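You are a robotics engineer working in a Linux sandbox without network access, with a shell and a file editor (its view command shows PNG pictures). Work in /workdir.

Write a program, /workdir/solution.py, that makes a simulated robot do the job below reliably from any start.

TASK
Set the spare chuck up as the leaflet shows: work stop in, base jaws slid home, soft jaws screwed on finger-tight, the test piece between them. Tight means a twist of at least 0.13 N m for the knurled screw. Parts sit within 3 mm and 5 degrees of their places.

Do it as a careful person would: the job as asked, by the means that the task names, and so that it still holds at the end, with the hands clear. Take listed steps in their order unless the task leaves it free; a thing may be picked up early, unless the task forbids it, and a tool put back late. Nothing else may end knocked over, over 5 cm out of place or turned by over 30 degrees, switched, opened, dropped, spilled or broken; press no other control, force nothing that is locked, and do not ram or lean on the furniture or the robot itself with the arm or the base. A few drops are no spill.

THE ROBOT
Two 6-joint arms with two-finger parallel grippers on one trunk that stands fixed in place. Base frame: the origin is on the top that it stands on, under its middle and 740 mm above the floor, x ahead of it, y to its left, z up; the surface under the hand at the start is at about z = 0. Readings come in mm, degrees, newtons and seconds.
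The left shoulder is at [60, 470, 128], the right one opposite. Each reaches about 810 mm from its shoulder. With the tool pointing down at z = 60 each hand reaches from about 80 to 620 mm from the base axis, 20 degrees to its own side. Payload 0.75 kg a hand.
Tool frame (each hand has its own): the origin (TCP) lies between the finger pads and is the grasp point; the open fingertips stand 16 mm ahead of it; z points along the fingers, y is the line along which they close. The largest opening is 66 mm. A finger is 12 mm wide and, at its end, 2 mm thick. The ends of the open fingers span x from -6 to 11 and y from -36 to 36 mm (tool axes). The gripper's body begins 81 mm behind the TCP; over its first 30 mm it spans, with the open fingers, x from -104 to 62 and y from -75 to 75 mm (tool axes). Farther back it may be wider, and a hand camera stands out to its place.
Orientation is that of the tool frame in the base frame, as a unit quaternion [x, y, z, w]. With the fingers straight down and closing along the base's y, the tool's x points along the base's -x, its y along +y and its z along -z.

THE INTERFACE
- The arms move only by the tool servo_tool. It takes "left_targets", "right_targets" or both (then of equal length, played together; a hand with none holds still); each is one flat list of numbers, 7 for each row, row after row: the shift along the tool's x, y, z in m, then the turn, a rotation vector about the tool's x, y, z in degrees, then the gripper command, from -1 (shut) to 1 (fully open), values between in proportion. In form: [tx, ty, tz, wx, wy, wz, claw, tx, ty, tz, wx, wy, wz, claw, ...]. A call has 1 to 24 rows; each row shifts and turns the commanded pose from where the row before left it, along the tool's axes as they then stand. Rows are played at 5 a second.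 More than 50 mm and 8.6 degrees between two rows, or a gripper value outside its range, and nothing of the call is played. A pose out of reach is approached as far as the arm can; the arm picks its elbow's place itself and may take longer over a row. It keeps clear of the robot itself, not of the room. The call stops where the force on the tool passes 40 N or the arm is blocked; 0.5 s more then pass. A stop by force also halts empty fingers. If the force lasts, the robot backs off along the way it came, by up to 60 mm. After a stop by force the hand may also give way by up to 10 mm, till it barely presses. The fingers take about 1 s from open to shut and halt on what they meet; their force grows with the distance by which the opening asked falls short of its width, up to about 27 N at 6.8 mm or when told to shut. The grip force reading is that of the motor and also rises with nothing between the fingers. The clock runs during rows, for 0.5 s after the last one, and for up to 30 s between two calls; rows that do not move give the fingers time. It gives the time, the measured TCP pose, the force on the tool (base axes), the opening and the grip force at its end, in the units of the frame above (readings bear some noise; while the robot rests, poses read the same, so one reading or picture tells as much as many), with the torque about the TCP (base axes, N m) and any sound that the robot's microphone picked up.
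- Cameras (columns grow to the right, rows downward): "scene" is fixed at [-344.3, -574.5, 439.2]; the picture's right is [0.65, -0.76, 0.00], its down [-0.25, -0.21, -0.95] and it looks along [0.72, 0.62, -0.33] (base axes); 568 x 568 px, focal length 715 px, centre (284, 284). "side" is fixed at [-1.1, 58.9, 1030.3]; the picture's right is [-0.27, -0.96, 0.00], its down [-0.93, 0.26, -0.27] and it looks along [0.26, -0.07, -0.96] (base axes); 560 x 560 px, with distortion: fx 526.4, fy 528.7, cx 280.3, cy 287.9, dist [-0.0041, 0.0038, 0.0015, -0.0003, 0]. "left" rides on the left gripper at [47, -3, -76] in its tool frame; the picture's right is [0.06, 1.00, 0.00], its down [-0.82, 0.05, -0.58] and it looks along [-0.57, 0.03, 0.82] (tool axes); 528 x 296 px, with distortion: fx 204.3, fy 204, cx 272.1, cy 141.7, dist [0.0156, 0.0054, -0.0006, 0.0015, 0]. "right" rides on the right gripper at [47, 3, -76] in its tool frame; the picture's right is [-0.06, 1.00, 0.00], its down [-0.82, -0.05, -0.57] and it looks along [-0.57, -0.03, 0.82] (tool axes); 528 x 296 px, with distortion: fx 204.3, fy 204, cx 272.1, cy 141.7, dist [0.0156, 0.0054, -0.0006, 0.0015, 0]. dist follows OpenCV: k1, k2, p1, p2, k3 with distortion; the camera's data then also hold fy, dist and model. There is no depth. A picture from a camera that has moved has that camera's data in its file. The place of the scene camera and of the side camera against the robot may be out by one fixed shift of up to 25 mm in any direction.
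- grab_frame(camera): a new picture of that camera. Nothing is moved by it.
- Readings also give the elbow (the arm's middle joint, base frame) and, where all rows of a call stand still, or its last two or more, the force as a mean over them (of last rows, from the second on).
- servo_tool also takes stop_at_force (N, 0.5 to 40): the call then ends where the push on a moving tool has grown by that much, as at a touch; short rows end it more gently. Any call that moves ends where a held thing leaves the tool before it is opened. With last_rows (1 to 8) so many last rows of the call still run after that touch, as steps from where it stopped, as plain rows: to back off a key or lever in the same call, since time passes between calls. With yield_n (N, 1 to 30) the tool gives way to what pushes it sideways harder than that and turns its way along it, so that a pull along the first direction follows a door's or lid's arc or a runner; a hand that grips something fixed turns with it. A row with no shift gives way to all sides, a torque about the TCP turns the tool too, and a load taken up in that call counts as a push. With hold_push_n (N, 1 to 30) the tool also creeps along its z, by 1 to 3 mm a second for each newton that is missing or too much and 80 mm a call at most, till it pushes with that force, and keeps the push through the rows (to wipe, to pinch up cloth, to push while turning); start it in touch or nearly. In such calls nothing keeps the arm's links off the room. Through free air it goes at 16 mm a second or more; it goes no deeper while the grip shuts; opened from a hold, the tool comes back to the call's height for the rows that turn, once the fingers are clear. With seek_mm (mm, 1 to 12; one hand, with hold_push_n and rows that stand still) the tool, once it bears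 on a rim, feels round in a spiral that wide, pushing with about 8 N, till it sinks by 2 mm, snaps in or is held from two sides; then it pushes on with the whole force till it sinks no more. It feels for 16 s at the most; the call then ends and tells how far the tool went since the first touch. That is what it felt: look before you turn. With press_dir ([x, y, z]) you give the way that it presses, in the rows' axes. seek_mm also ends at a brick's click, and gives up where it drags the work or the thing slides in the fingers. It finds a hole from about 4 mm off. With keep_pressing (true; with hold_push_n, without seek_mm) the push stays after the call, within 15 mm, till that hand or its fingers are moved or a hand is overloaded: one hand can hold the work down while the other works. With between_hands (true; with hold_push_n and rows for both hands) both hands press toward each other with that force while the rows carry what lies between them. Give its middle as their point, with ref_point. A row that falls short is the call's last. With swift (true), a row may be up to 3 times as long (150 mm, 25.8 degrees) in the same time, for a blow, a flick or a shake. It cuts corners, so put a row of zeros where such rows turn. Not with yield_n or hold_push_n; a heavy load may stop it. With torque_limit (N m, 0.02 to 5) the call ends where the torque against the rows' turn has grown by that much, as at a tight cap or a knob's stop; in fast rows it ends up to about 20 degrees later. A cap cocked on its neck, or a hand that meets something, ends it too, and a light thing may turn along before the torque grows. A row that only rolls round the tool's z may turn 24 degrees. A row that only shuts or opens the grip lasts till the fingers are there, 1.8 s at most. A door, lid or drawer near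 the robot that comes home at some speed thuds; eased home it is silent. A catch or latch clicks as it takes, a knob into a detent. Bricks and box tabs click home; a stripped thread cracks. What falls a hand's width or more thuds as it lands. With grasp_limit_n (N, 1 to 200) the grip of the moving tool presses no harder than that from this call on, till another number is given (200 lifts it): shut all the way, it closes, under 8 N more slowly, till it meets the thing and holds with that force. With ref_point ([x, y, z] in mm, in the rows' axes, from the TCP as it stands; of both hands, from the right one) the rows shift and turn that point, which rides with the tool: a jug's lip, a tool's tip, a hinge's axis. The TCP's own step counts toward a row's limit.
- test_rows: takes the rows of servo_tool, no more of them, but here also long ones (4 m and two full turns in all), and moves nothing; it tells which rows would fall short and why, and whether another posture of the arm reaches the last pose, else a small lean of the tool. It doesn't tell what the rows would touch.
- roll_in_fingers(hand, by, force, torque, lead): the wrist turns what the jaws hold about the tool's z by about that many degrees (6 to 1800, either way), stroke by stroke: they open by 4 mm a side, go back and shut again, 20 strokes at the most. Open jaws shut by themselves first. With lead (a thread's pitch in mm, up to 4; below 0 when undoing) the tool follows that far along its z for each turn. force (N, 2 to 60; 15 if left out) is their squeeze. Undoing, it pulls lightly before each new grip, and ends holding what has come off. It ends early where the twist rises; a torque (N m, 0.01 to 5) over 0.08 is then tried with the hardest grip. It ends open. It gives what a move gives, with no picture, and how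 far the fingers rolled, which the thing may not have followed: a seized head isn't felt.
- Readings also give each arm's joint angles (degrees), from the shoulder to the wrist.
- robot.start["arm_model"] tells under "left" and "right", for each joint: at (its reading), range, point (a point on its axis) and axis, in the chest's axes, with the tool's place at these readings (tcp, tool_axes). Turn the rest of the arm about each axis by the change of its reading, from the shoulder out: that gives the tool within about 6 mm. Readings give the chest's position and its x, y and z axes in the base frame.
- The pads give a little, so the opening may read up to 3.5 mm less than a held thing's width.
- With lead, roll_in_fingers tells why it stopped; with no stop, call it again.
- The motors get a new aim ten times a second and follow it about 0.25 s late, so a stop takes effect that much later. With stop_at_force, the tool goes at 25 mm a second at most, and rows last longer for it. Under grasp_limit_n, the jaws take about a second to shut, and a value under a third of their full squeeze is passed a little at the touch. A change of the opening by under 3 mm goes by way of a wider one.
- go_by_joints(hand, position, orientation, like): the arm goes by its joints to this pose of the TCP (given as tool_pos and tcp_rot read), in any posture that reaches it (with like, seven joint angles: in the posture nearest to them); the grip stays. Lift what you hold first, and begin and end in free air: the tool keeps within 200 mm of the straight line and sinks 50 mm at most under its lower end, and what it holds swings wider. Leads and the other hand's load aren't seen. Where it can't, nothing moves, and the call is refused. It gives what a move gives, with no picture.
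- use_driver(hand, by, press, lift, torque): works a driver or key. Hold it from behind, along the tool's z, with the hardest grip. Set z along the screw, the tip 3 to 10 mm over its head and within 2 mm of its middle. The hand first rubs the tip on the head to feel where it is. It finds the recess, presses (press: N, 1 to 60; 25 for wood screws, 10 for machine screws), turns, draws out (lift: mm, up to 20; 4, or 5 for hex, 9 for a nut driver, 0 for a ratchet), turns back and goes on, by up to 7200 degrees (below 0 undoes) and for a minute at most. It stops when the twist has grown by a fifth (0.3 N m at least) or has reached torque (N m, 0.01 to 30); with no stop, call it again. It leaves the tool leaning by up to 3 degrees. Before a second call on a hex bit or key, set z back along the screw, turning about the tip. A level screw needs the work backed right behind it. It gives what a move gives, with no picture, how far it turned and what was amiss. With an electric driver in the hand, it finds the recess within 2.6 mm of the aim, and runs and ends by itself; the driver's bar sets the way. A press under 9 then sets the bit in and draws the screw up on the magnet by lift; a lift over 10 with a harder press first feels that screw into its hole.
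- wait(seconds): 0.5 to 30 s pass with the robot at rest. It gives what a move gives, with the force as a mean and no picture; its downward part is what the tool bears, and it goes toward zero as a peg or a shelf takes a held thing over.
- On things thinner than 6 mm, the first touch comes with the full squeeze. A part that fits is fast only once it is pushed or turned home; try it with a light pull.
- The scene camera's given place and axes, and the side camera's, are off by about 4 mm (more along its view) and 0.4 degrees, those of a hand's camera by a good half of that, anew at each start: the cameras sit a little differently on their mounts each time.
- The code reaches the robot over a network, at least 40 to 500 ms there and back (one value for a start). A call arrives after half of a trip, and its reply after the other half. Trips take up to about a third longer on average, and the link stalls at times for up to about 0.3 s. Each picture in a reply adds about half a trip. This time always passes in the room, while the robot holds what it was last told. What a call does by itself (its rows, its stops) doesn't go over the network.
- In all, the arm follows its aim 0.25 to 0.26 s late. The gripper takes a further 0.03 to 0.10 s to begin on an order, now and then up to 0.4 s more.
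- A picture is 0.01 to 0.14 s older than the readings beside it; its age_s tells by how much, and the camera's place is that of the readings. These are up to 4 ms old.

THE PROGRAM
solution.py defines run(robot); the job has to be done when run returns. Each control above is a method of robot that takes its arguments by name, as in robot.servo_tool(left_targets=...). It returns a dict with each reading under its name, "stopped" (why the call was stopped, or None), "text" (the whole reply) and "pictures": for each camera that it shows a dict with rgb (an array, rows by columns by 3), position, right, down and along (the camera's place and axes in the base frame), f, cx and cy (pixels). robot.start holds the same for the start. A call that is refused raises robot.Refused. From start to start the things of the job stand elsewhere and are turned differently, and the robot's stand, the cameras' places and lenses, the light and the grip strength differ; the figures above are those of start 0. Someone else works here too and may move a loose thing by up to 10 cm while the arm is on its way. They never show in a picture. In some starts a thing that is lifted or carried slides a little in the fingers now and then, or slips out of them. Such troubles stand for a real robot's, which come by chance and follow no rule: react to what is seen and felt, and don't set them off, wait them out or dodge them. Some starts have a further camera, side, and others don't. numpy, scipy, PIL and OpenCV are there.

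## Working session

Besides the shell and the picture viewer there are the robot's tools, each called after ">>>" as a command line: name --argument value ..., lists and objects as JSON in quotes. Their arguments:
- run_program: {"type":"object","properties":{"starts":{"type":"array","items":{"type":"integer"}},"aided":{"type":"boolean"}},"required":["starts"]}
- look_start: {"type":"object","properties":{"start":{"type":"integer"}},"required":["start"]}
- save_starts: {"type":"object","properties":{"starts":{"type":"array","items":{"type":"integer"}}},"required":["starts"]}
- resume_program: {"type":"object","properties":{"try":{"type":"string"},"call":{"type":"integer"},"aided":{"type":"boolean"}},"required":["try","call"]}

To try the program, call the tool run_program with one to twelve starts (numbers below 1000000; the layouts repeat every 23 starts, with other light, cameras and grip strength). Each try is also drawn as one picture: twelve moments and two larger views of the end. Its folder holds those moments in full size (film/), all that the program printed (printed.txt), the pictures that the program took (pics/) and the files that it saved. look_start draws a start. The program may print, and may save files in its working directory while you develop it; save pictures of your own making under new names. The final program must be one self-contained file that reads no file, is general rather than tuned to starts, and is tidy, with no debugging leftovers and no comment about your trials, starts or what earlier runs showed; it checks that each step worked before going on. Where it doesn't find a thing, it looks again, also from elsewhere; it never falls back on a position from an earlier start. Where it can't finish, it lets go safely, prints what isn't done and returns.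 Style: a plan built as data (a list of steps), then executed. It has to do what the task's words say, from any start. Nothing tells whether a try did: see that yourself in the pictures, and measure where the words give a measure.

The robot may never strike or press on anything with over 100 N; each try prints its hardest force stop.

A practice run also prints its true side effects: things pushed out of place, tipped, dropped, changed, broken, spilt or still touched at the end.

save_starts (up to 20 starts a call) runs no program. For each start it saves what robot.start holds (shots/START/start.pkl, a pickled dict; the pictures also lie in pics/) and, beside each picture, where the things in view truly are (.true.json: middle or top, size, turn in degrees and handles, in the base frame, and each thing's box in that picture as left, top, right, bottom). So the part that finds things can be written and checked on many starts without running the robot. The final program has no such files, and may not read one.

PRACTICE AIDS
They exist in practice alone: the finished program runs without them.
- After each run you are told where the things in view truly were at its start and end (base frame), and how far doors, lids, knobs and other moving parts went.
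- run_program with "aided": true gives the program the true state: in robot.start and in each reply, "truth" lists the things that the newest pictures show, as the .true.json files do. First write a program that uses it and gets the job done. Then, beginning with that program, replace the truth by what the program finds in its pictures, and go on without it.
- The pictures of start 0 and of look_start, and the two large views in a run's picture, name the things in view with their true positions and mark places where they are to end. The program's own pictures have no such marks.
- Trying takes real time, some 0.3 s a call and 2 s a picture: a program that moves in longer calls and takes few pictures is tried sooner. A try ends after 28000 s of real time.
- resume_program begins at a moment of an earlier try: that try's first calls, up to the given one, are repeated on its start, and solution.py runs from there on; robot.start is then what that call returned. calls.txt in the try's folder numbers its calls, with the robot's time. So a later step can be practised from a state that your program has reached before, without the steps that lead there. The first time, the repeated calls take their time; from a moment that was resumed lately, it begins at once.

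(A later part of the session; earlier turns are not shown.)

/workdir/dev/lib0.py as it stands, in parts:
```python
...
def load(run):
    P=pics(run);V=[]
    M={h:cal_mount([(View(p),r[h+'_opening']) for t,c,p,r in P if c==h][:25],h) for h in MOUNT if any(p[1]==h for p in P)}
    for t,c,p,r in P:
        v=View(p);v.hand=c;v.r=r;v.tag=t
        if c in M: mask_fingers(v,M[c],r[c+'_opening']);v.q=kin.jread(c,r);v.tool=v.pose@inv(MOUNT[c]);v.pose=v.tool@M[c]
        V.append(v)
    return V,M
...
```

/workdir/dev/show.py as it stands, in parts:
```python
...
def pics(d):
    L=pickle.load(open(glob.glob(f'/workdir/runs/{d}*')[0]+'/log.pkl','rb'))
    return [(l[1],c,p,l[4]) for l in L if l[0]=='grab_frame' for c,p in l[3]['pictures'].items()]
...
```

```bash
cd /workdir && cat src/a_geo.py src/b_shape.py src/c_models.py src/d_view.py
```

```text
from collections import namedtuple

import cv2
import numpy as np
from scipy.spatial.transform import Rotation


# ---------------------------------------------------------------- geometry
# Lengths are in mm, angles in degrees, poses are 4 x 4 matrices.

def frame(turn=None, place=(0, 0, 0)):
    pose = np.eye(4)
    if turn is not None:
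        pose[:3, :3] = turn
    pose[:3, 3] = place
    return pose


def shift(x=0.0, y=0.0, z=0.0):
    return frame(place=(x, y, z))


def rot(x=0.0, y=0.0, z=0.0):
    """The pose that turns by a rotation vector."""
    return frame(cv2.Rodrigues(np.radians([x, y, z]).astype(float))[0])


def inv(pose):
    return frame(pose[:3, :3].T, -pose[:3, :3].T @ pose[:3, 3])


def apply(pose, points):
    return np.asarray(points, float) @ pose[:3, :3].T + pose[:3, 3]


def nudged(pose, step):
    """The pose shifted by step[:3] and turned by step[3:], along its own axes."""
    return pose @ shift(*step[:3]) @ rot(*step[3:])


def gap(a, b):
    """The step that nudges pose a into pose b."""
    between = inv(a) @ b
    return np.r_[between[:3, 3], Rotation.from_matrix(between[:3, :3]).as_rotvec(degrees=True)]


def unit(v):
    return v / np.maximum(np.linalg.norm(v, axis=-1, keepdims=True), 1e-9)


def norm(v):
    return np.linalg.norm(v, axis=-1)


def bearing(v):
    return float(np.degrees(np.arctan2(v[1], v[0])))


def wrapped(angle):
    return (angle + 180) % 360 - 180


def tilt(pose):
    return float(np.degrees(np.arccos(np.clip(pose[2, 2], -1, 1))))


# ---------------------------------------------------------------- shapes

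class Shape:
    """A thing as a camera sees it: points along its edges, and the solids that hide them."""

    def __init__(self, step=1.5):
        self.step = step
        self.points, self.ways, self.signs = np.zeros((0, 3)), np.zeros((0, 3)), np.zeros(0)
        self.solids, self.rounds = [], []

    def edge(self, points, ways, sign):
        """With sign 1 the left of the edge, seen from outside, is the brighter side; 0 leaves it open."""
        self.points = np.vstack([self.points, points])
        self.ways = np.vstack([self.ways, np.broadcast_to(ways, points.shape)])
        self.signs = np.r_[self.signs, np.broadcast_to(sign, len(points))]

    def spaced(self, length):
        count = max(2, round(length / self.step))
        return (np.arange(count) + 0.5) / count

    def lines(self, corners, closed=False, sign=0):
        corners = np.array(corners, float)
        for a, b in zip(corners if closed else corners[:-1], np.roll(corners, -1, 0)):
            way = unit(b - a)
            a, b = a + 0.6 * way, b - 0.6 * way
            self.edge(a + self.spaced(norm(b - a))[:, None] * (b - a), way, sign)

    def arc(self, x, y, z, radius, start=0, end=360, sign=0):
        angle = np.radians(start + (end - start) * self.spaced(np.radians(end - start) * max(radius, 4)))
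        c, s = np.cos(angle), np.sin(angle)
        self.edge(np.c_[x + radius * c, y + radius * s, z + 0 * c], np.c_[-s, c, 0 * c], sign)

    def prism(self, sides, z0, z1):
        """An upright convex solid; a side is the bearing of its normal and its distance from the origin."""
        angle, distance = np.array(sides, float).T
        walls = np.c_[np.cos(np.radians(angle)), np.sin(np.radians(angle)), 0 * angle, -distance]
        self.solids.append(np.vstack([walls, [0, 0, 1, -z1], [0, 0, -1, z0]]))

    def block(self, x0, x1, y0, y1, z0, z1):
        self.prism([(0, x1), (90, y1), (180, -x0), (270, -y0)], z0, z1)

    def cylinder(self, x, radius, z0, z1, outlined=True):
        self.prism([(a, 0.992 * radius + x * np.cos(np.radians(a))) for a in range(0, 360, 15)], z0, z1)
        if outlined:
            self.rounds.append((x, radius, z0 + (z1 - z0) * self.spaced(z1 - z0)))

    def extrusion(self, outline, depth):
        """The edges of a flat outline that is drawn out by the vector depth."""
        outline = np.array(outline, float)
        self.lines(outline, True)
        self.lines(outline + depth, True)
        for corner in outline:
            self.lines([corner, corner + depth])

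    def add(self, other, pose):
        self.edge(apply(pose, other.points), other.ways @ pose[:3, :3].T, other.signs)
        self.solids += [planes @ inv(pose) for planes in other.solids]

    def hides(self, points, eye, margin):
        """Which points lie in or behind the solids, grown by margin, as seen from eye."""
        hidden = np.zeros(len(points), bool)
        for planes in self.solids:
            at_point = points @ planes[:, :3].T + planes[:, 3] - margin
            slope = eye @ planes[:, :3].T + planes[:, 3] - margin - at_point
            cut = -at_point / np.where(np.abs(slope) < 1e-9, 1e-9, slope)
            hidden |= np.where(slope < 0, cut, 0).max(1, initial=0) < np.where(slope < 0, 1, cut).min(1, initial=1)
        return hidden

    def seen_from(self, eye):
        """Points, directions and signs of the edges and round outlines in sight of eye."""
        points, ways, signs = [self.points], [self.ways], [self.signs]
        for x, radius, heights in self.rounds:
            toward = eye[:2] - (x, 0)
            if norm(toward) > 1.05 * radius:
                for side in (-1, 1):
                    angle = np.arctan2(toward[1], toward[0]) + side * np.arccos(radius / norm(toward))
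                    foot = (x + radius * np.cos(angle), radius * np.sin(angle))
                    points.append(np.c_[np.tile(foot, (len(heights), 1)), heights])
                    ways.append(np.tile((0.0, 0, 1), (len(heights), 1)))
                    signs.append(0 * heights)
        points, ways, signs = np.vstack(points), np.vstack(ways), np.concatenate(signs)
        shown = ~self.hides(points, eye, -0.15)
        return points[shown], ways[shown], signs[shown]


# ---------------------------------------------------------------- the things of the job
# Each has its origin in the middle of its foot. The -x end of a jaw faces the chuck's axis.

CHUCK_RADIUS, CHUCK_TOP, SLOT_FLOOR = 80.0, 70.0, 48.3
SLOTS = (180, 60, -60)
BASE_TOP, BASE_HOME, THREAD_X = 33.8, 61.0, 3.0
SOFT_LOW, SOFT_TOP, SOFT_HOLE_X = 13.9, 29.85, 5.3
SHANK, SCREW_TOP = 19.0, 41.0
SPIGOT, STOP_TOP, RING_TOP = 18.0, 33.7, 48.0
HOLDER_TOP, HOLDER_PITCH = 24.0, 50.0
FINGER_EDGE = np.array([(19.13, 23.91, -35), (8.71, 0.77, 17.57), (-0.99, 0.12, 15.93), (-19.01, 5.01, -35)])
FINGER_HUMP = np.array([(30.6, 5, -50.6), (30.6, 15, -50.6)])


def chuck_shape():
    rim, hub, wall, rib, top = CHUCK_RADIUS, 29.9, 10.5, 7.5, CHUCK_TOP
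    rim_gap, hub_gap = np.degrees(np.arcsin([wall / rim, wall / hub]))
    third = Shape(2.5)
    third.arc(0, 0, top, rim, rim_gap + 1, 119 - rim_gap)
    third.arc(0, 0, top, hub, 3 - hub_gap, hub_gap - 3)
    third.arc(0, 0, SLOT_FLOOR, rim, 1 - rim_gap, rim_gap - 1)
    third.prism([(-90, -wall), (210, -wall)] + [(a, rim - 0.25) for a in range(12, 109, 8)], SLOT_FLOOR - 1, top)
    profile = [(hub, wall, top), (rim, wall, top), (rim, wall, 61.5), (rim, rib, 61.5), (rim, rib, 58.4),
               (rim, wall, 58.4), (rim, wall, SLOT_FLOOR)]
    for side in (-1, 1):
        for line in (profile, [(hub, rib, 61.5), (rim, rib, 61.5)]):
            third.lines([(np.sqrt(r * r - y * y), side * y, z) for r, y, z in line])
        third.arc(46.24, side * 41.66, top, 6.54, sign=-1)
    shape = Shape(2.5)
    for slot in SLOTS:
        shape.add(third, rot(z=slot))
    shape.arc(0, 0, top, 20.43)
    shape.cylinder(0, hub, SLOT_FLOOR - 1, top, outlined=False)
    shape.cylinder(0, rim, 12, SLOT_FLOOR, outlined=False)
    return shape


def base_shape():
    shape = Shape()
    half = [(9.93, 0.2), (9.93, 9.5), (6.5, 9.5), (6.5, 14.6), (9.93, 14.6), (9.93, BASE_TOP)]
    shape.extrusion([(-30.8, y, z) for y, z in half] + [(-30.8, -y, z) for y, z in half[::-1]], (61.6, 0, 0))
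    for y, z0, z1 in ((9.93, 0.2, 9.5), (6.5, 1, 20), (9.93, 14.6, BASE_TOP)):
        shape.block(-30.8, 30.8, -y, y, z0, z1)
    shape.step = 1.0
    shape.arc(THREAD_X, 0, BASE_TOP, 4.85)
    shape.lines([(-4.55, -4.25, BASE_TOP), (-4.55, 4.25, BASE_TOP), (-17.4, 0, BASE_TOP)], True, 1)
    for x in (-22, 22):
        shape.cylinder(x, 2.9, BASE_TOP, 39.3)
        shape.arc(x, 0, 39.6, 2.9)
    return shape


def soft_shape():
    shape = Shape()
    side = [(-31.45, 0.2), (31.45, 0.2), (31.45, SOFT_LOW), (-12, SOFT_LOW), (-12, SOFT_TOP), (-31.45, SOFT_TOP)]
    shape.extrusion([(x, -12.05, z) for x, z in side], (0, 24.1, 0))
    shape.block(-31.45, 31.45, -12.05, 12.05, 0.2, SOFT_LOW)
    shape.block(-31.45, -12, -12.05, 12.05, 0.2, SOFT_TOP)
    shape.step = 1.0
    shape.arc(SOFT_HOLE_X, 0, SOFT_LOW, 5.38, sign=-1)
    shape.arc(24.37, 0, SOFT_LOW, 3.1, sign=-1)
    return shape


def stop_shape():
    shape = Shape()
    for z, radius in ((STOP_TOP, 23.7), (SPIGOT + 0.2, 23.7), (0.7, 19.3)):
        shape.arc(0, 0, z, radius)
    shape.cylinder(0, 23.8, SPIGOT + 0.2, STOP_TOP - 0.3)
    shape.cylinder(0, 19.4, 1.2, SPIGOT + 1)
    return shape


def ring_shape():
    shape = Shape()
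    shape.arc(0, 0, 46.9, 26.55)
    shape.arc(0, 0, 47.0, 20.0, sign=-1)
    shape.arc(0, 0, 1.0, 26.5)
    shape.cylinder(0, 26.5, 1.0, 46.9)
    return shape


def screw_shape():
    shape = Shape(1.0)
    shape.arc(0, 0, SCREW_TOP, 8.75)
    shape.arc(0, 0, SCREW_TOP, 3.8)
    shape.arc(0, 0, SHANK + 0.2, 8.9)
    shape.cylinder(0, 8.9, SHANK + 0.2, SCREW_TOP - 0.3)
    shape.cylinder(0, 4.7, 1.0, SHANK + 1)
    shape.arc(0, 0, 0.7, 4.7)
    return shape


def holder_shape():
    shape = Shape(2.5)
    shape.extrusion([(-75, -20, 0.3), (75, -20, 0.3), (75, 20, 0.3), (-75, 20, 0.3)], (0, 0, HOLDER_TOP - 0.5))
    shape.block(-75, 75, -20, 20, 0.3, HOLDER_TOP - 0.2)
    return shape


def finger_points(points, side, opening):
    return (points + (0, opening / 2, 0)) * (1, side, 1)


def fingers_shape(opening):
    shape = Shape()
    for side in (-1, 1):
        shape.lines(finger_points(FINGER_EDGE, side, opening), sign=-side)
    return shape


# ---------------------------------------------------------------- pictures

class View:
    """A picture with its lens, its colour gradients and the mask of the pixels that show the room."""

    def __init__(self, picture):
        self.rgb = np.asarray(picture["rgb"], np.float32)
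        self.focal = np.array([picture["f"], picture.get("fy", picture["f"])], float)
        self.centre = np.array([picture["cx"], picture["cy"]], float)
        self.dist = np.array(picture.get("dist", np.zeros(5)), float)
        turn = np.array([picture["right"], picture["down"], picture["along"]]).T
        self.pose = frame(Rotation.from_matrix(turn).as_matrix(), picture["position"])
        self.smooth = cv2.GaussianBlur(self.rgb, (0, 0), 0.6)
        self.grad = [cv2.Scharr(self.smooth, -1, 1 - k, k, scale=1 / 32) for k in (0, 1)]
        self.free = np.zeros(self.rgb.shape[:2], np.uint8)
        self.free[3:-3, 3:-3] = 1

    def project(self, points):
        """Pixels of points in the camera's frame."""
        flat = np.clip(points[..., :2] / np.maximum(points[..., 2:], 1e-3), -4, 4)
        x, y = flat[..., 0], flat[..., 1]
        r = x * x + y * y
        k1, k2, p1, p2, k3 = self.dist
        swell = 1 + r * (k1 + r * (k2 + r * k3))
        return self.centre + self.focal * np.stack([x * swell + 2 * p1 * x * y + p2 * (r + 2 * x * x),
                                                    y * swell + 2 * p2 * x * y + p1 * (r + 2 * y * y)], -1)

    def rays(self, pixels):
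        """Directions, in the camera's frame, of the rays through pixels."""
        lens = np.array([[self.focal[0], 0, self.centre[0]], [0, self.focal[1], self.centre[1]], [0, 0, 1]])
        flat = cv2.undistortPoints(np.array(pixels, float).reshape(-1, 1, 2), lens, self.dist)[:, 0]
        return np.c_[flat, np.ones(len(flat))]

    def shows(self, pixels):
        return sample(self.free, pixels, cv2.INTER_NEAREST) > 0

    def outline(self, shape, pose, blockers=()):
        """Points, pixels, normals and signs of the edges in sight; poses are in the camera's frame."""
        points, ways, signs = shape.seen_from(inv(pose)[:3, 3])
        spots = apply(pose, points)
        pixels = self.project(spots)
        along = self.project(spots + 0.1 * ways @ pose[:3, :3].T) - pixels
        keep = self.shows(pixels) & (spots[:, 2] > 15) & (norm(along) * spots[:, 2] > 0.025 * self.focal[0])
        for other, place in blockers:
            back = inv(place)
            keep[keep] = ~other.hides(apply(back, spots[keep]), back[:3, 3], 1.0)
        along = unit(along[keep])
        return points[keep], pixels[keep], np.c_[along[:, 1], -along[:, 0]], signs[keep]

    def edges_near(self, pixels, normals, signs, reach):
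        """How far along its normal each pixel is from the likeliest edge, and that edge's strength."""
        steps = np.arange(-np.ceil(reach) - 0.5, np.ceil(reach) + 0.6, 0.5)
        ways = np.c_[-normals[:, 1], normals[:, 0]]
        spots = (pixels[:, None, None] + steps[:, None, None] * normals[:, None, None]
                 + np.array([-1.0, 0, 1])[:, None] * ways[:, None, None])
        gx, gy = (sample(g, spots).mean(2) for g in self.grad)
        across = gx * normals[:, :1, None] + gy * normals[:, 1:, None]
        strength = norm(across)
        before, here, after = strength[:, :-2], strength[:, 1:-1], strength[:, 2:]
        peak = (here >= before) & (here > after) & (here > 2.5)
        peak &= here > 1.7 * norm(gx * ways[:, :1, None] + gy * ways[:, 1:, None])[:, 1:-1]
        peak &= signs[:, None] * across.sum(2)[:, 1:-1] >= 0
        merit = peak * here / (here + 15) * np.exp(-(steps[1:-1] / reach) ** 2)
        best = np.arange(len(pixels)), merit.argmax(1)
        bend = np.minimum(before[best] - 2 * here[best] + after[best], -1e-6)
        offset = steps[1:-1][best[1]] + np.clip(0.25 * (before[best] - after[best]) / bend, -0.5, 0.5)
        return offset, here[best] * peak[best]

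    def fit(self, shape, prior, spread, start=None, blockers=(), reaches=(5, 3.5, 2.5, 1.5, 1.5)):
        """Pull a shape onto the picture's edges; spread is the prior's error along and about the shape's axes."""
        pose = prior if start is None else start
        stiffness = np.diag(1 / np.square(np.array(spread, float)))
        for reach in reaches:
            points, pixels, normals, signs = self.outline(shape, pose, blockers)
            if len(points) < 12:
                return Fit(pose, 0.0, 0, np.zeros((6, 6)))
            offset, strength = self.edges_near(pixels, normals, signs, reach)
            found = pixels + offset[:, None] * normals
            for _ in range(3):
                now = self.project(apply(pose, points))
                miss = ((found - now) * normals).sum(1)
                slope = np.stack([((self.project(apply(pose @ probe, points)) - now) * normals).sum(1)
                                  for probe in PROBES], 1) / PROBE
                scale = 0.3 * reach
                weight = strength / (strength + 8) / (scale ** 2 + miss ** 2) / 3
                known = slope.T @ (weight[:, None] * slope)
                pull = slope.T @ (weight * miss) + stiffness @ gap(pose, prior)
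                pose = nudged(pose, np.linalg.solve(known + stiffness, pull))
        hits = (strength > 0) & (np.abs(miss) < 0.7)
        return Fit(pose, float(hits.mean()), int(hits.sum()), known)

    def grain(self, blur):
        """Two maps whose blend by the doubled angle of a normal tells how well an edge there agrees with it."""
        gx, gy = self.grad
        maps = np.dstack([(gx * gx - gy * gy).sum(2), 2 * (gx * gy).sum(2)])
        maps *= (self.free / (norm(maps) + 60))[..., None]
        return cv2.GaussianBlur(maps.astype(np.float32), (0, 0), blur)

    def search(self, shape, poses, reach, blockers=(), keep=3):
        """Slide each pose over the picture by up to reach pixels; gives the best matches, the best first."""
        grain = cv2.copyMakeBorder(self.grain(1.2), *[reach] * 4, cv2.BORDER_CONSTANT)
        windows = np.lib.stride_tricks.sliding_window_view(grain, (2 * reach + 1,) * 2, (0, 1))
        matches = []
        for pose in poses:
            points, pixels, normals, _ = self.outline(shape, pose, blockers)
            if len(points) < 12:
                continue
            some = slice(None, None, 1 + len(points) // 250)
            (col, row), (nx, ny) = np.rint(pixels[some]).astype(int).T, normals[some].T
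            blend = np.c_[nx * nx - ny * ny, 2 * nx * ny].astype(np.float32)
            score = np.tensordot(blend, windows[row, col], 2) / (len(col) + 10)
            down, right = np.unravel_index(score.argmax(), score.shape)
            middle = apply(pose, points.mean(0))
            moved = self.rays(self.project(middle) + (right - reach, down - reach))[0] * middle[2]
            matches.append((score.max(), shift(*(moved - middle)) @ pose))
        return [pose for _, pose in sorted(matches, key=lambda match: -match[0])[:keep]]


Fit = namedtuple("Fit", "pose share hits known")
PROBE = 0.01
PROBES = [nudged(np.eye(4), step) for step in PROBE * np.eye(6)]


def sample(image, pixels, how=cv2.INTER_CUBIC):
    grid = np.asarray(pixels, np.float32).reshape(len(pixels), -1, 2)
    return cv2.remap(image, grid, None, how).reshape(pixels.shape[:-1] + image.shape[2:])
```

```bash
cd /workdir && cat dev/kin.py dev/base0.py dev/lib0.py dev/show.py dev/mont.py; cat dev/e4.py
```

```text
import numpy as np
from scipy.spatial.transform import Rotation as Rot
def Rz(a):
    c,s=np.cos(np.radians(a)),np.sin(np.radians(a)); return np.array([[c,-s,0],[s,c,0],[0,0,1.]])
def Ry(a):
    c,s=np.cos(np.radians(a)),np.sin(np.radians(a)); return np.array([[c,0,s],[0,1.,0],[-s,0,c]])
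def Rx(a):
    c,s=np.cos(np.radians(a)),np.sin(np.radians(a)); return np.array([[1.,0,0],[0,c,-s],[0,s,c]])
SIGN={'left':np.array([-1,1,1,-1,1,-1.]),'right':np.ones(6)}
SH={'left':np.array([60,470,128.]),'right':np.array([60,-470,128.])}
UP=np.array([59.55,0,300]);FORE=300.;TOOL=199.8
LO=np.array([-175,-104,2,-175,-105,-175.]);HI=np.array([175,70,178,175,126,175.])
def jread(h,r): return np.delete(np.array(r[h+'_joint angles'],float),2)*SIGN[h]
def fk(h,q):
    R=Rz(q[0])@Ry(q[1]); p=SH[h]+R@UP; R=R@Ry(q[2]); p=p+R[:,2]*FORE
    R=R@Rz(q[3])@Ry(q[4])@Rz(q[5]); return p+R[:,2]*TOOL,R
def ik(h,p,R):
    w=np.array(p,float)-R[:,2]*TOOL-SH[h]; q1=np.degrees(np.arctan2(w[1],w[0])); r=np.hypot(w[0],w[1]); d=np.linalg.norm(w)
    L=np.linalg.norm(UP); a0=np.degrees(np.arctan2(UP[0],UP[2]))
    c=(d*d-L*L-FORE**2)/(2*L*FORE)
    if abs(c)>1: return None
    e=np.arccos(c); s=np.arctan2(r,w[2])-np.arctan2(FORE*np.sin(e),L+FORE*np.cos(e))
    q2=np.degrees(s)-a0; q3=np.degrees(e)+a0
    M=(Rz(q1)@Ry(q2+q3)).T@R
    q5=np.degrees(np.arccos(np.clip(M[2,2],-1,1))); q4=np.degrees(np.arctan2(M[1,2],M[0,2])); q6=np.degrees(np.arctan2(M[2,1],-M[2,0]))
    return np.array([q1,q2,q3,q4,q5,q6])
import numpy as np, pickle, time, cv2
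from scipy.spatial.transform import Rotation as Rot
LOG=[]
def Rz(a): return Rot.from_euler('z',a,degrees=True).as_matrix()
def Ry(a): return Rot.from_euler('y',a,degrees=True).as_matrix()
def Rx(a): return Rot.from_euler('x',a,degrees=True).as_matrix()
DOWN=np.diag([-1.,1,-1])
def ori(yaw=0,pitch=0): return Rz(yaw)@Ry(-pitch)@DOWN
class Bot:
    def __init__(s,robot):
        s.r=robot; s.last=robot.start; s.claw={'left':1,'right':1}
        s.cmd={h:s.pose(h) for h in s.claw}
    def pose(s,h):
        return np.array(s.last[h+'_tool_pos'],float),Rot.from_quat(s.last[h+'_tcp_rot']).as_matrix()
    def call(s,name,tag='',**k):
        t=time.time()
        r=getattr(s.r,name)(**k)
        if 'left_tool_pos' in r: s.last=r
        LOG.append((name,tag,k,r,dict(s.last,pictures=None)))
        return r
    def move(s,h,p,R,claw=None,step=25,ang=7,rest=1,frm=None,**k):
        p0,R0=frm or s.cmd[h]; p=np.array(p,float)
        if claw is not None: s.claw[h]=claw
        rv=Rot.from_matrix(R0.T@R).as_rotvec(degrees=True)
        n=max(1,int(np.ceil(max(np.linalg.norm(p-p0)/step,np.linalg.norm(rv)/ang))))
        rows=[];Rc=R0
        for i in range(n):
            rows.append([*(Rc.T@(p-p0)/n/1000),*(rv/n),s.claw[h]]); Rc=Rc@Rot.from_rotvec(rv/n,degrees=True).as_matrix()
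        rows+=[[0]*6+[s.claw[h]]]*rest
        for i in range(0,len(rows),24):
            r=s.call('servo_tool',**{h+'_targets':[float(x) for row in rows[i:i+24] for x in row]},**k)
            if r['stopped']: print('STOP',r['stopped']); break
        s.cmd[h]=(p,R)
        q,Q=s.pose(h)
        print(h,'t',r['time'],'goal',p.round(1),'err',(q-p).round(1),Rot.from_matrix(Q@R.T).as_rotvec(degrees=True).round(1),'F',r[h+'_contact_force'],r[h+'_joint angles'],list(r['pictures']))
        return r
    def pic(s,c,tag=''): return s.call('grab_frame',tag,camera=c)
def dump(): pickle.dump(LOG,open('log.pkl','wb'))
import sys;sys.path.insert(0,'/workdir/dev')
for f in ['src/a_geo.py','src/b_shape.py','src/d_view.py','dev/models0.py']: exec(open('/workdir/'+f).read())
from show import pics
from mont import grid
import pickle,kin
from scipy.optimize import least_squares
np.set_printoptions(precision=2,suppress=True,linewidth=200)
MOUNT={'left':shift(47.04,-2.85,-75.69)@rot(-28.07,-26.44,83.63),'right':shift(47.02,2.94,-75.89)@rot(-26.85,-28.52,90.23)}
def draw(v,items,sc=2,crop=None,gam=.7):
    im=cv2.resize((255*(v.rgb[:,:,::-1]/255)**gam).astype(np.uint8),None,fx=sc,fy=sc,interpolation=cv2.INTER_CUBIC)
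    for k,px in enumerate(items):
        for p in px: cv2.circle(im,tuple(np.rint(((p+.5)*sc-.5)*16).astype(int)),8 if sc<3 else 16,[(0,0,255),(0,255,0),(255,0,255),(255,255,0)][k%4],-1,cv2.LINE_AA,4)
    if crop is not None: im=im[int(max(crop[1],0)*sc):int(crop[3]*sc),int(max(crop[0],0)*sc):int(crop[2]*sc)]
    return im
def fingers(o,F):
    T1,T2,A,B=F
    s=Shape(1.5)
    for k in (-1,1):
        s.lines([(x,k*(y+o/2),z) for x,y,z in (A,T1,T2,B)],sign=-k)
    return s
FING=((8.71,.77,17.57),(-.99,.12,15.93),(19.13,23.91,-35),(-19.01,5.01,-35))
def mask_fingers(v,mount,o):
    T1,T2,A,B=map(np.array,FING);C=inv(mount);m=np.zeros_like(v.free)
    for k in (-1,1):
        pr=lambda ps:v.project(apply(C,[(x,k*(y+o/2),z) for x,y,z in ps]))
        a,t1,t2,b=pr([A,T1,T2,B]);h0,h1=pr([(30.6,5,-50.6),(30.6,15,-50.6)])
        far=t2+unit(b-t2)*500
        cv2.fillPoly(m,[np.rint([t1,t2,far,t1+unit(a-t1)*900]).astype(np.int32)],1)
        cv2.fillPoly(m,[np.rint([h0,h0+unit(h1-h0)*900,far]).astype(np.int32)],1)
    v.free[cv2.dilate(m,np.ones((7,7),np.uint8))>0]=0
def cal_mount(vs,h):
    pr=inv(MOUNT[h]);sp=np.array([2,2,2.5,.2,.2,.2]);G=[]
    for v,o in vs:
        sh=fingers(o,FING)
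        f=max((v.fit(sh,pr,sp,st,reaches=r) for st,r in [(pr,(14,10,7,5,3,2,1.5)),(pr,(7,5,3,2,1.5))]),key=lambda f:f.share)
        G.append(gap(pr,f.pose))
    return inv(nudged(pr,np.median(G,0)))
def load(run):
    P=pics(run);V=[]
    M={h:cal_mount([(View(p),r[h+'_opening']) for t,c,p,r in P if c==h][:25],h) for h in MOUNT if any(p[1]==h for p in P)}
    for t,c,p,r in P:
        v=View(p);v.hand=c;v.r=r;v.tag=t
        if c in M: mask_fingers(v,M[c],r[c+'_opening']);v.q=kin.jread(c,r);v.tool=v.pose@inv(MOUNT[c]);v.pose=v.tool@M[c]
        V.append(v)
    return V,M
def allpts(sh,eye):
    s=sh.solids;sh.solids=[];p=sh.seen_from(eye)[0];sh.solids=s;return p
def ba(obs,cams,objs,models,fixed=(),reach=1.5,iters=3,camprior=None,show=False):
    # obs: (view, cam key, obj key); cams: key->pose; objs: key->[model name, pose, prior, spread]; models: name->(fn,params)
    idx={};n=0
    for k in cams: idx['c',k]=n;n+=6
    for k in objs: idx['o',k]=n;n+=6
    for m,(fn,pa) in models.items():
        for k in pa:
            if (m,k) not in fixed and m not in fixed: idx[m,k]=n;n+=1
    for it in range(iters):
        H=np.eye(n)*1e-3;g=np.zeros(n);S={};ss=[];stat=[]
        for m,(fn,pa) in models.items():
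            S[m]=fn(**pa)
            for k in pa:
                if (m,k) in idx: S[m,k]=fn(**dict(pa,**{k:pa[k]+1e-5}));H[idx[m,k],idx[m,k]]+=1
        for v,ck,ok in obs:
            m,T=objs[ok][:2];C=cams[ck];X=inv(C)@T;eye=inv(X)[:3,3]
            bl=[(S[objs[o][0]],inv(C)@objs[o][1]) for o in objs if o!=ok and o[0]==ok[0]]
            pts,px,nr,sg=v.outline(S[m],X,bl)
            if len(pts)<10: continue
            off,st=v.edges_near(px,nr,sg,reach)
            A=allpts(S[m],eye);ii=norm(pts[:,None]-A).argmin(1)
            cols=[];J=[]
            def d(X2,p2,e): return ((v.project(apply(X2,p2))-px)*nr).sum(1)/e
            for j in range(6):
                J+=[d(inv(C@PROBES[j])@T,pts,PROBE),d(X@PROBES[j],pts,PROBE)];cols+=[idx['c',ck]+j,idx['o',ok]+j]
            for k in models[m][1]:
                if (m,k) in idx:
                    B=allpts(S[m,k],eye)
                    if len(B)==len(A): J.append(d(X,B[ii],1e-5));cols.append(idx[m,k])
            J=np.array(J).T;w=st/(st+8)/((.25*reach)**2+off**2)
            H[np.ix_(cols,cols)]+=J.T@(w[:,None]*J);g[cols]+=J.T@(w*off);ss.append(off[st>0]);stat.append((ck,ok,round(float(np.mean((st>0)&(abs(off)<.7))),2)))
        for k,(m,T,pr,sp) in objs.items():
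            i=idx['o',k];W=1/np.square(np.array(sp,float));H[i:i+6,i:i+6]+=np.diag(W);g[i:i+6]+=W*gap(T,pr)
        x=np.linalg.solve(H,g)
        for k in cams: cams[k]=nudged(cams[k],x[idx['c',k]:][:6])
        for k in objs: objs[k][1]=nudged(objs[k][1],x[idx['o',k]:][:6])
        for m,(fn,pa) in models.items():
            for k in pa:
                if (m,k) in idx: pa[k]+=x[idx[m,k]]
    print('median',np.median(abs(np.concatenate(ss))))
    if show:
        sd=np.sqrt(np.diag(np.linalg.inv(H)))
        for m,(fn,pa) in models.items(): print(m,', '.join(f'{k}={pa[k]:.2f}'+(f'({sd[idx[m,k]]:.2f})' if (m,k) in idx else '') for k in pa))
    return stat
import sys,cv2,numpy as np,glob,pickle
sys.path.insert(0,'/workdir/dev')
from mont import grid
# usage: show.py run scale cols n1 n2[:x0,y0,x1,y1] ...   (n = index among the log's pictures)
def pics(d):
    L=pickle.load(open(glob.glob(f'/workdir/runs/{d}*')[0]+'/log.pkl','rb'))
    return [(l[1],c,p,l[4]) for l in L if l[0]=='grab_frame' for c,p in l[3]['pictures'].items()]
if __name__=='__main__':
  d,sc,n=sys.argv[1],float(sys.argv[2]),int(sys.argv[3])
  P=pics(d);ims=[]
  for a in sys.argv[4:]:
    crop=None
    if ':' in a: a,c=a.split(':'); crop=[int(x) for x in c.split(',')]
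    if int(a)>=len(P): continue
    im=P[int(a)][2]['rgb'][:,:,::-1]
    if crop: im=im[crop[1]:crop[3],crop[0]:crop[2]]
    im=cv2.resize(im,None,fx=abs(sc),fy=abs(sc),interpolation=cv2.INTER_CUBIC if abs(sc)>=1 else cv2.INTER_AREA)
    if sc<0: im=(255*(im/255)**.55).astype(np.uint8)
    cv2.putText(im,a,(4,16),0,.5,(0,0,255),1)
    ims.append(im)
  cv2.imwrite('/workdir/v/a.png',grid(ims,n))
import pickle,numpy as np,cv2,sys
def grid(ims,n):
    h=max(i.shape[0] for i in ims);w=max(i.shape[1] for i in ims)
    r=(len(ims)+n-1)//n
    o=np.zeros((h*r,w*n,3),np.uint8)
    for k,i in enumerate(ims): o[k//n*h:k//n*h+i.shape[0],k%n*w:k%n*w+i.shape[1]]=i
    return o
if __name__=='__main__':
  for c in ['scene','side','left']:
    for a in range(2):
        ims=[]
        for s in range(a*12,min(23,a*12+12)):
            d=pickle.load(open(f'shots/{s}/start.pkl','rb'))
            if c in d['pictures']: ims.append(d['pictures'][c]['rgb'][:,:,::-1])
        cv2.imwrite(f'v/{c}{a}.png',grid(ims,4 if c!='left' else 3))
def run(robot):
    b=Bot(robot)
    h='left'
    def rows(r,tag,**k):
        b.call('servo_tool',tag,left_targets=[float(x) for row in r for x in row],**k)
        p,R=b.cmd[h]; b.cmd[h]=(p+R@np.sum(r,0)[:3]*1000,R); LOG[-1]+=(b.cmd[h],)
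    try:
        b.move(h,[290,50,150],ori(0,0),claw=-1)
        for i in range(6): b.call('wait','wait',seconds=.5); LOG[-1]+=(b.cmd[h],)
        for i in range(6): rows([[0,0,0,0,0,0,-1]],'zero')
        for i in range(12): rows([[1e-5*(-1)**i,0,0,0,0,0,-1]],'tiny')
        for i in range(6): rows([[1e-5*(-1)**i,0,0,0,0,0,-1]]*10,'tiny10')
        for i in range(8): rows([[1e-3,0,0,0,0,0,-1]],'x1')
        for i in range(6): rows([[-1e-3,0,0,0,0,0,-1]]*5,'x-5')
        for i in range(4): b.call('wait','wait',seconds=.5); LOG[-1]+=(b.cmd[h],)
        b.move(h,[330,50,110],ori(0,0),claw=1); b.pic(h); b.move(h,[300,50,110],ori(0,0),claw=0.6)
        for i in range(12): rows([[0,0,1e-3,0,0,0,.6]]*4,'down'); b.pic(h)
        for i in range(8): rows([[0,0,-1e-3,0,0,0,.6]]*6,'up'); b.pic(h)
    finally: dump()
```

View /workdir/start0/pics/000_scene.png

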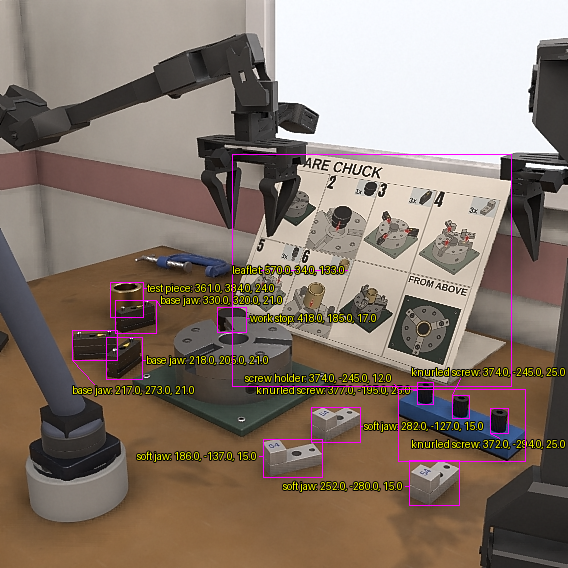

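View /workdir/start0/pics/000_side.png

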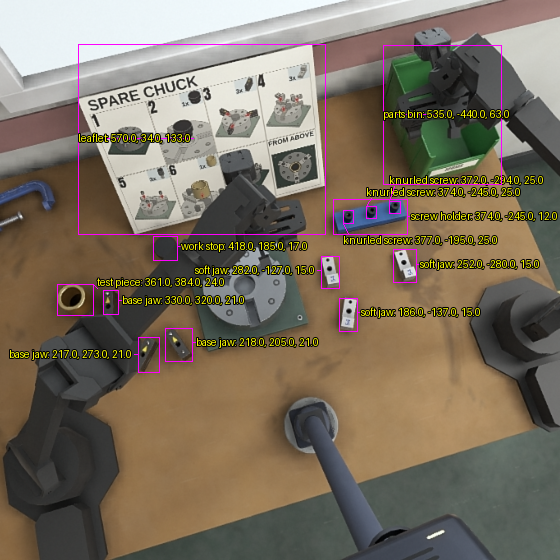

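```bash
cd /workdir && ls shots/0 shots/0/pics; cat shots/0/pics/*side.true.json | python3 -c "
import json,sys
d=json.load(sys.stdin)
print(type(d))
for t in (d if isinstance(d,list) else d['things']): print(t)
"; cat dev/f9.py dev/f6.py; cat dev/models0.py
```

```text
shots/0:
pics
start.pkl

shots/0/pics:
000_left.json
000_left.png
000_left.true.json
000_right.json
000_right.png
000_right.true.json
000_scene.json
000_scene.png
000_scene.true.json
000_side.json
000_side.png
000_side.true.json
<class 'dict'>
{'name': 'work stop', 'centre': [418.0, 185.0, 17.0], 'size': [48.0, 48.0, 34.0], 'yaw': -116.0, 'tilt': 0, 'foot_top_z': [0.0, 34.0], 'box': [153, 236, 177, 260]}
{'name': 'base jaw', 'centre': [218.0, 205.0, 21.0], 'size': [62.0, 20.0, 41.0], 'yaw': -159.0, 'tilt': 0, 'foot_top_z': [0.0, 41.0], 'box': [165, 328, 192, 361]}
{'name': 'soft jaw', 'centre': [186.0, -137.0, 15.0], 'size': [63.0, 24.0, 30.0], 'yaw': -27.0, 'tilt': 0, 'foot_top_z': [0.0, 30.0], 'box': [339, 298, 357, 331]}
{'name': 'base jaw', 'centre': [217.0, 273.0, 21.0], 'size': [62.0, 20.0, 41.0], 'yaw': 140.0, 'tilt': 0, 'foot_top_z': [0.0, 41.0], 'box': [138, 337, 159, 372]}
{'name': 'soft jaw', 'centre': [282.0, -127.0, 15.0], 'size': [63.0, 24.0, 30.0], 'yaw': -6.0, 'tilt': 0, 'foot_top_z': [0.0, 30.0], 'box': [321, 256, 339, 288]}
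{'name': 'base jaw', 'centre': [330.0, 320.0, 21.0], 'size': [62.0, 20.0, 41.0], 'yaw': 170.0, 'tilt': 0, 'foot_top_z': [0.0, 41.0], 'box': [103, 290, 118, 314]}
{'name': 'soft jaw', 'centre': [252.0, -280.0, 15.0], 'size': [63.0, 24.0, 30.0], 'yaw': -1.0, 'tilt': 0, 'foot_top_z': [0.0, 30.0], 'box': [393, 249, 416, 282]}
{'name': 'test piece', 'centre': [361.0, 384.0, 24.0], 'size': [53.0, 53.0, 48.0], 'yaw': -95.0, 'tilt': 0, 'foot_top_z': [0.0, 48.0], 'box': [57, 284, 93, 315]}
{'name': 'knurled screw', 'centre': [377.0, -195.0, 25.0], 'size': [18.0, 18.0, 41.0], 'yaw': -93.0, 'tilt': 0, 'foot_top_z': [5.0, 46.0], 'box': [343, 210, 353, 223]}
{'name': 'knurled screw', 'centre': [374.0, -245.0, 25.0], 'size': [18.0, 18.0, 41.0], 'yaw': -93.0, 'tilt': 0, 'foot_top_z': [5.0, 46.0], 'box': [366, 206, 376, 218]}
{'name': 'knurled screw', 'centre': [372.0, -294.0, 25.0], 'size': [18.0, 18.0, 41.0], 'yaw': -93.0, 'tilt': 0, 'foot_top_z': [5.0, 46.0], 'box': [389, 201, 400, 213]}
{'name': 'screw holder', 'centre': [374.0, -245.0, 12.0], 'size': [150.0, 40.0, 24.0], 'yaw': -93.0, 'tilt': 0, 'foot_top_z': [0.0, 24.0], 'box': [333, 199, 407, 234]}
{'name': 'parts bin', 'centre': [535.0, -440.0, 63.0], 'size': [150.0, 235.0, 125.0], 'yaw': -90.0, 'tilt': 0, 'foot_top_z': [0.0, 125.0], 'handles': [[421.0, -440.0, 65.0]], 'box': [383, 45, 501, 184]}
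{'name': 'leaflet', 'centre': [570.0, 34.0, 133.0], 'size': [420.0, 193.0, 265.0], 'yaw': -90.0, 'tilt': 0, 'foot_top_z': [0.0, 265.0], 'box': [78, 44, 325, 234]}
from lib0 import *
exec(open('../src/c_models.py').read())
import json,time
S={'base jaw':base_shape(),'soft jaw':soft_shape(),'screw holder':holder_shape(),'test piece':ring_shape()};C=chuck_shape()
out={}
for s in range(23):
    d=pickle.load(open(f'../shots/{s}/start.pkl','rb'));R=[]
    for cam in ('scene','side'):
        v=View(d['pictures'][cam]);t0=time.time()
        c=v.search(C,[inv(v.pose)@shift(x,y)@rot(z=a) for x in (170,260,350) for y in (-50,30,110) for a in (-10,0,10)],50)
        f=max((v.fit(C,p,[30,30,30,.5,.5,10]) for p in c),key=lambda f:f.share)
        # camera shift from parts
        A=[];B=[]
        for t in json.load(open(f'../shots/{s}/pics/000_{cam}.true.json'))['things']:
            if t['name'] in S:
                X=inv(v.pose)@shift(*t['centre'][:2])@rot(z=t['yaw']);c=v.search(S[t['name']],[X],20)
                if not c: continue
                g=v.fit(S[t['name']],X,[20,20,20,.5,.5,1],c[0])
                if g.share>.6:
                    W=apply(v.pose@g.pose,(0,0,20));e=v.pose[:3,3];W=e+(W-e)*(20-e[2])/(W-e)[2];A.append(W[:2]-t['centre'][:2])
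        T=v.pose@f.pose;W=apply(T,(0,0,70));e=v.pose[:3,3];W=e+(W-e)*(70-e[2])/(W-e)[2]
        R.append((f.share,W[:2]-np.median(A,0),bearing(T[:,0]),np.median(A,0)))
    b=R[1] if R[1][0]>.55 else R[0];out[s]=(*b[1],b[2])
    print(s,*[f'{r[0]:.2f} {r[1].round()} {r[2]:.1f} sh{r[3].round()}' for r in R],' dL %.0f dR %.0f'%(norm(b[1]-(60,470)),norm(b[1]-(60,-470))))
pickle.dump(out,open('chucks.pkl','wb'))
from lib0 import *
V,M=load('005')
cams,PA,objs=pickle.load(open('f5.pkl','rb'))
h='left';I=list(range(18))
def FK(q,d=np.zeros(3)):
    T=shift(*kin.SH[h])@rot(z=q[0])@rot(y=q[1])@shift(59.55,0,300+d[0])@rot(y=q[2])@shift(z=300+d[1])@rot(z=q[3])@rot(y=q[4])@rot(z=q[5])@shift(z=199.8+d[2]);return T
G=np.array([gap(frame(Rotation.from_quat(v.r[h+'_tcp_rot']).as_matrix(),v.r[h+'_tool_pos']),v.tool) for v in V[:29]]);print(G.mean(0),G.std(0))
G2=np.array([gap(FK(kin.jread(h,v.r)),v.tool) for v in V[:29]]);print(G2.mean(0),G2.std(0))
for i in I:
    v=V[i];T=v.tool@shift(*-G.mean(0)[:3]);v.q=kin.ik(h,T[:3,3],T[:3,:3])
B=shift(*kin.SH[h])
def grav(q):
    T=FK(q);w=T[:3,3]-200*T[:3,2];r=lambda p:np.hypot(*(p-kin.SH[h])[:2]);e=306*np.sin(np.radians(q[1]+11.2))
    return np.array([(e*1.5+r(w))/1000-.7,(r(w)-e)/300-1])
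def res(x,use):
    x=x*use
    return np.concatenate([gap(cams[i],nudged(B,x[12:18])@inv(B)@FK(V[i].q+x[:6]+np.r_[0,grav(V[i].q)*x[21:23],0,0,0]+x[23:29]*(V[i].q-V[9].q)/100,x[18:21])@nudged(M[h],x[6:12]))*[1,1,1,4,4,4] for i in I]+[x[6:12]*[1,1,1,5,5,5]*.3,x*.01])
for name,u in dict(base=[12,13,14],base6=range(12,18),links=[18,19],grav=[21,22],gain=range(23,29),bg=[12,13,14,21,22],bgain=[12,13,14,*range(23,29)],all=range(29)).items():
    use=np.zeros(29);use[:12]=1;use[list(u)]=1
    s=least_squares(res,np.zeros(29),args=(use,));R=s.fun[:108].reshape(-1,6)/[1,1,1,4,4,4];print(name,s.x[use>0],'\n   ',R.std(0))
CH=dict(R=80,top=70,bore=20,hub=30,hw=11,floor=47,rib0=57,rib1=61,ribw=8,br=63,ba=42,ring=6.5,plate=95,pz=12,cs=82,csr=5.5,csz=13)
def chuck(R,top,bore,hub,hw,floor,rib0,rib1,ribw,br,ba,ring,plate,pz,cs,csr,csz):
    t=Shape(2.5)
    def at(r,y): return np.sqrt(r*r-y*y)
    def ang(r): return np.degrees(np.arcsin(hw/r))
    t.arc(0,0,top,R,ang(R)+1,119-ang(R)); t.arc(0,0,top,hub,-ang(hub)+3,ang(hub)-3); t.arc(0,0,floor,R,-ang(R)+1,ang(R)-1)
    for s in (-1,1):
        t.lines([(at(hub,hw),s*hw,top),(at(R,hw),s*hw,top),(at(R,hw),s*hw,rib1),(at(R,ribw),s*ribw,rib1),(at(R,ribw),s*ribw,rib0),(at(R,hw),s*hw,rib0),(at(R,hw),s*hw,floor)])
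        t.lines([(at(hub,ribw),s*ribw,rib1),(at(R,ribw),s*ribw,rib1)])
        t.arc(br*np.cos(np.radians(ba)),s*br*np.sin(np.radians(ba)),top,ring,sign=-1)
        t.block(hub-2,at(R,hw),*sorted((s*ribw,s*(hw+1))),rib0,rib1)
    t.prism([(-90,-hw),(210,-hw)]+[(a,R*.997) for a in np.arange(12,109,8)],floor-1,top)
    c=Shape(2.5)
    for a in (180,60,-60): c.add(t,rot(z=a))
    c.arc(0,0,top,bore); c.cylinder(0,hub,floor-1,top,False); c.cylinder(0,R,pz,floor)
    c.block(-plate,plate,-plate,plate,0,pz)
    for x in (-cs,cs):
        for y in (-cs,cs): c.arc(x,y,csz,csr,sign=1)
    return c
BJ=dict(L=31,w=10,top=35,g0=8.5,g1=15.5,neck=7,hx=3,hr=5,a0=-4.7,a1=-17.5,aw=4.3,px=22.5,px2=-22.5,pr=3,pz=39)
def basejaw(L,w,top,g0,g1,neck,hx,hr,a0,a1,aw,px,px2,pr,pz):
    s=Shape()
    half=[(w,0),(w,g0),(neck,g0),(neck,g1),(w,g1),(w,top)]
    s.extrusion([(-L,y,z) for y,z in half]+[(-L,-y,z) for y,z in half[::-1]],(2*L,0,0))
    s.block(-L,L,-w,w,0,g0);s.block(-L,L,-neck,neck,0,top);s.block(-L,L,-w,w,g1,top)
    s.step=1
    s.arc(hx,0,top,hr); s.lines([(a0,-aw,top),(a0,aw,top),(a1,0,top)],True,1)
    for x in (px,px2): s.cylinder(x,pr,top,pz); s.arc(x,0,pz,pr)
    return s
SJ=dict(L=31.5,w=12,top=30,low=16,sx=-11,hx=6,hr=5.3,px=25,pr=3.3)
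def softjaw(L,w,top,low,sx,hx,hr,px,pr):
    s=Shape()
    s.extrusion([(x,-w,z) for x,z in [(-L,0),(L,0),(L,low),(sx,low),(sx,top),(-L,top)]],(0,2*w,0))
    s.block(-L,L,-w,w,0,low);s.block(-L,sx,-w,w,0,top)
    s.step=1
    s.arc(hx,0,low,hr,sign=-1);s.arc(px,0,low,pr,sign=-1)
    return s
ST=dict(r=24,rt=23.5,top=34,h0=18,rs=19.5,rb=19)
def stop(r,rt,top,h0,rs,rb):
    s=Shape();s.arc(0,0,top,rt);s.arc(0,0,h0,r);s.arc(0,0,.5,rb);s.cylinder(0,r,h0,top-.6);s.cylinder(0,rs,1.2,h0);return s
RG=dict(r=26.5,rt=26.3,ri=20,top=47.5,ti=47.5,rb=26.3)
def ring(r,rt,ri,top,ti,rb):
    s=Shape();s.arc(0,0,top,rt);s.arc(0,0,ti,ri);s.arc(0,0,.5,rb);s.cylinder(0,r,1,46.5);return s
HO=dict(L=75,w=20,top=24,sp=50,r=9,rt=8.8,zt=46,hr=3.9)
def holder(L,w,top,sp,r,rt,zt,hr):
    s=Shape(2.5);s.extrusion([(-L,-w,0),(L,-w,0),(L,w,0),(-L,w,0)],(0,0,top));s.block(-L,L,-w,w,0,top);s.step=1.5
    for x in (-sp,0,sp): s.arc(x,0,zt,rt);s.arc(x,0,top,r);s.arc(x,0,zt,hr,sign=-1);s.cylinder(x,r,top,zt-.4)
    return s
```

```bash
cd /workdir && cat dev/e3.py && python3 -c "
import sys;sys.path.insert(0,'dev')
from show import pics
print([(i,t,c) for i,(t,c,p,r) in enumerate(pics('005'))])
"; rm -f v/a.png; python3 dev/show.py 005 1 2 2 9 24 26 27 28
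```

```text
def run(robot):
    b=Bot(robot)
    np.set_printoptions(precision=2,suppress=True,linewidth=200)
    import builtins
    def go(h,p,R,fix=False,**k):
        q=ik(h,p,R)
        if q is None or q[2]<22 or abs(q[5])>170: print('unreach',p); return False
        p=np.array(p,float)
        b.move(h,p+[0,0,8 if fix else 0],R,**k); LOG[-1]+=(q,)
        if fix:
            for i in range(2): b.move(h,b.cmd[h][0]+p-b.pose(h)[0],R,**k)
        return True
    def rad(a,r,z): return [272+r*np.cos(np.radians(a)),48+r*np.sin(np.radians(a)),z]
    try:
        h='left'
        go('right',[250,-400,250],ori(0,0))
        for p,R in [([270,48,200],ori(0,-25)),([270,48,140],ori(0,-25)),([270,48,100],ori(0,-25)),([270,48,100],ori(0,0)),(rad(180,60,100),ori(0,0)),(rad(180,110,95),ori(0,0)),(rad(180,110,75),ori(0,20)),(rad(180,110,75),ori(-30,40)),(rad(180,60,120),ori(-60,0)),(rad(0,0,120),ori(-60,0)),(rad(60,60,100),ori(-120,0)),(rad(60,110,90),ori(-120,0)),(rad(60,110,80),ori(-120,30)),(rad(60,0,150),ori(-120,-20)),(rad(60,0,150),ori(-180,-20)),(rad(60,0,150),ori(-90,0)),(rad(60,0,150),ori(60,-20)),(rad(60,100,100),ori(60,0))]:
            if go(h,p,R): b.pic(h,'chuck')
        go(h,[330,320,150],ori(0,0))
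        for p,R in [([330,320,70],ori(-10,-30)),([330,320,65],ori(-10,10)),([330,310,75],ori(80,10)),([418,185,130],ori(0,0)),([410,185,65],ori(0,10)),([361,384,130],ori(0,0)),([361,384,80],ori(0,0))]:
            if go(h,p,R,fix=True): b.pic(h,'part')
        go(h,[330,320,100],ori(-10,0)); go(h,[330,320,36],ori(-10,0),fix=True,claw=.4); b.pic(h,'pre')
        b.move(h,*b.cmd[h],claw=-1); b.pic(h,'grip')
        go(h,[330,320,150],ori(-10,0)); b.pic(h,'grip')
        go(h,[230,0,220],ori(-90,0),fix=True); b.pic(h,'grip')
        h='right'
        for p,R in [([252,-280,130],ori(0,0)),([252,-280,60],ori(0,-30)),([252,-280,55],ori(0,10)),([252,-280,55],ori(90,10)),([252,-280,55],ori(150,10)),([374,-245,130],ori(0,0)),([374,-245,75],ori(0,-20)),([365,-245,70],ori(0,20))]:
            if go(h,p,R,fix=True): b.pic(h,'part')
        go(h,[230,-200,200],ori(90,0));go(h,[230,-65,165],ori(90,55),fix=True); b.pic(h,'other')
        go('left',[230,0,220],ori(-45,0),fix=True); b.pic(h,'other')
        go('left',[230,0,220],ori(0,0),fix=True); b.pic(h,'other')
        b.pic('scene');b.pic('side')
    finally: dump()
[(0, 'chuck', 'left'), (1, 'chuck', 'left'), (2, 'chuck', 'left'), (3, 'chuck', 'left'), (4, 'chuck', 'left'), (5, 'chuck', 'left'), (6, 'chuck', 'left'), (7, 'chuck', 'left'), (8, 'chuck', 'left'), (9, 'chuck', 'left'), (10, 'chuck', 'left'), (11, 'chuck', 'left'), (12, 'chuck', 'left'), (13, 'chuck', 'left'), (14, 'chuck', 'left'), (15, 'chuck', 'left'), (16, 'chuck', 'left'), (17, 'chuck', 'left'), (18, 'part', 'left'), (19, 'part', 'left'), (20, 'part', 'left'), (21, 'part', 'left'), (22, 'part', 'left'), (23, 'part', 'left'), (24, 'part', 'left'), (25, 'pre', 'left'), (26, 'grip', 'left'), (27, 'grip', 'left'), (28, 'grip', 'left'), (29, 'part', 'right'), (30, 'part',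 'right'), (31, 'part', 'right'), (32, 'part', 'right'), (33, 'part', 'right'), (34, 'part', 'right'), (35, 'part', 'right'), (36, 'part', 'right'), (37, 'other', 'right'), (38, 'other', 'right'), (39, 'other', 'right'), (40, '', 'scene'), (41, '', 'side')]
```

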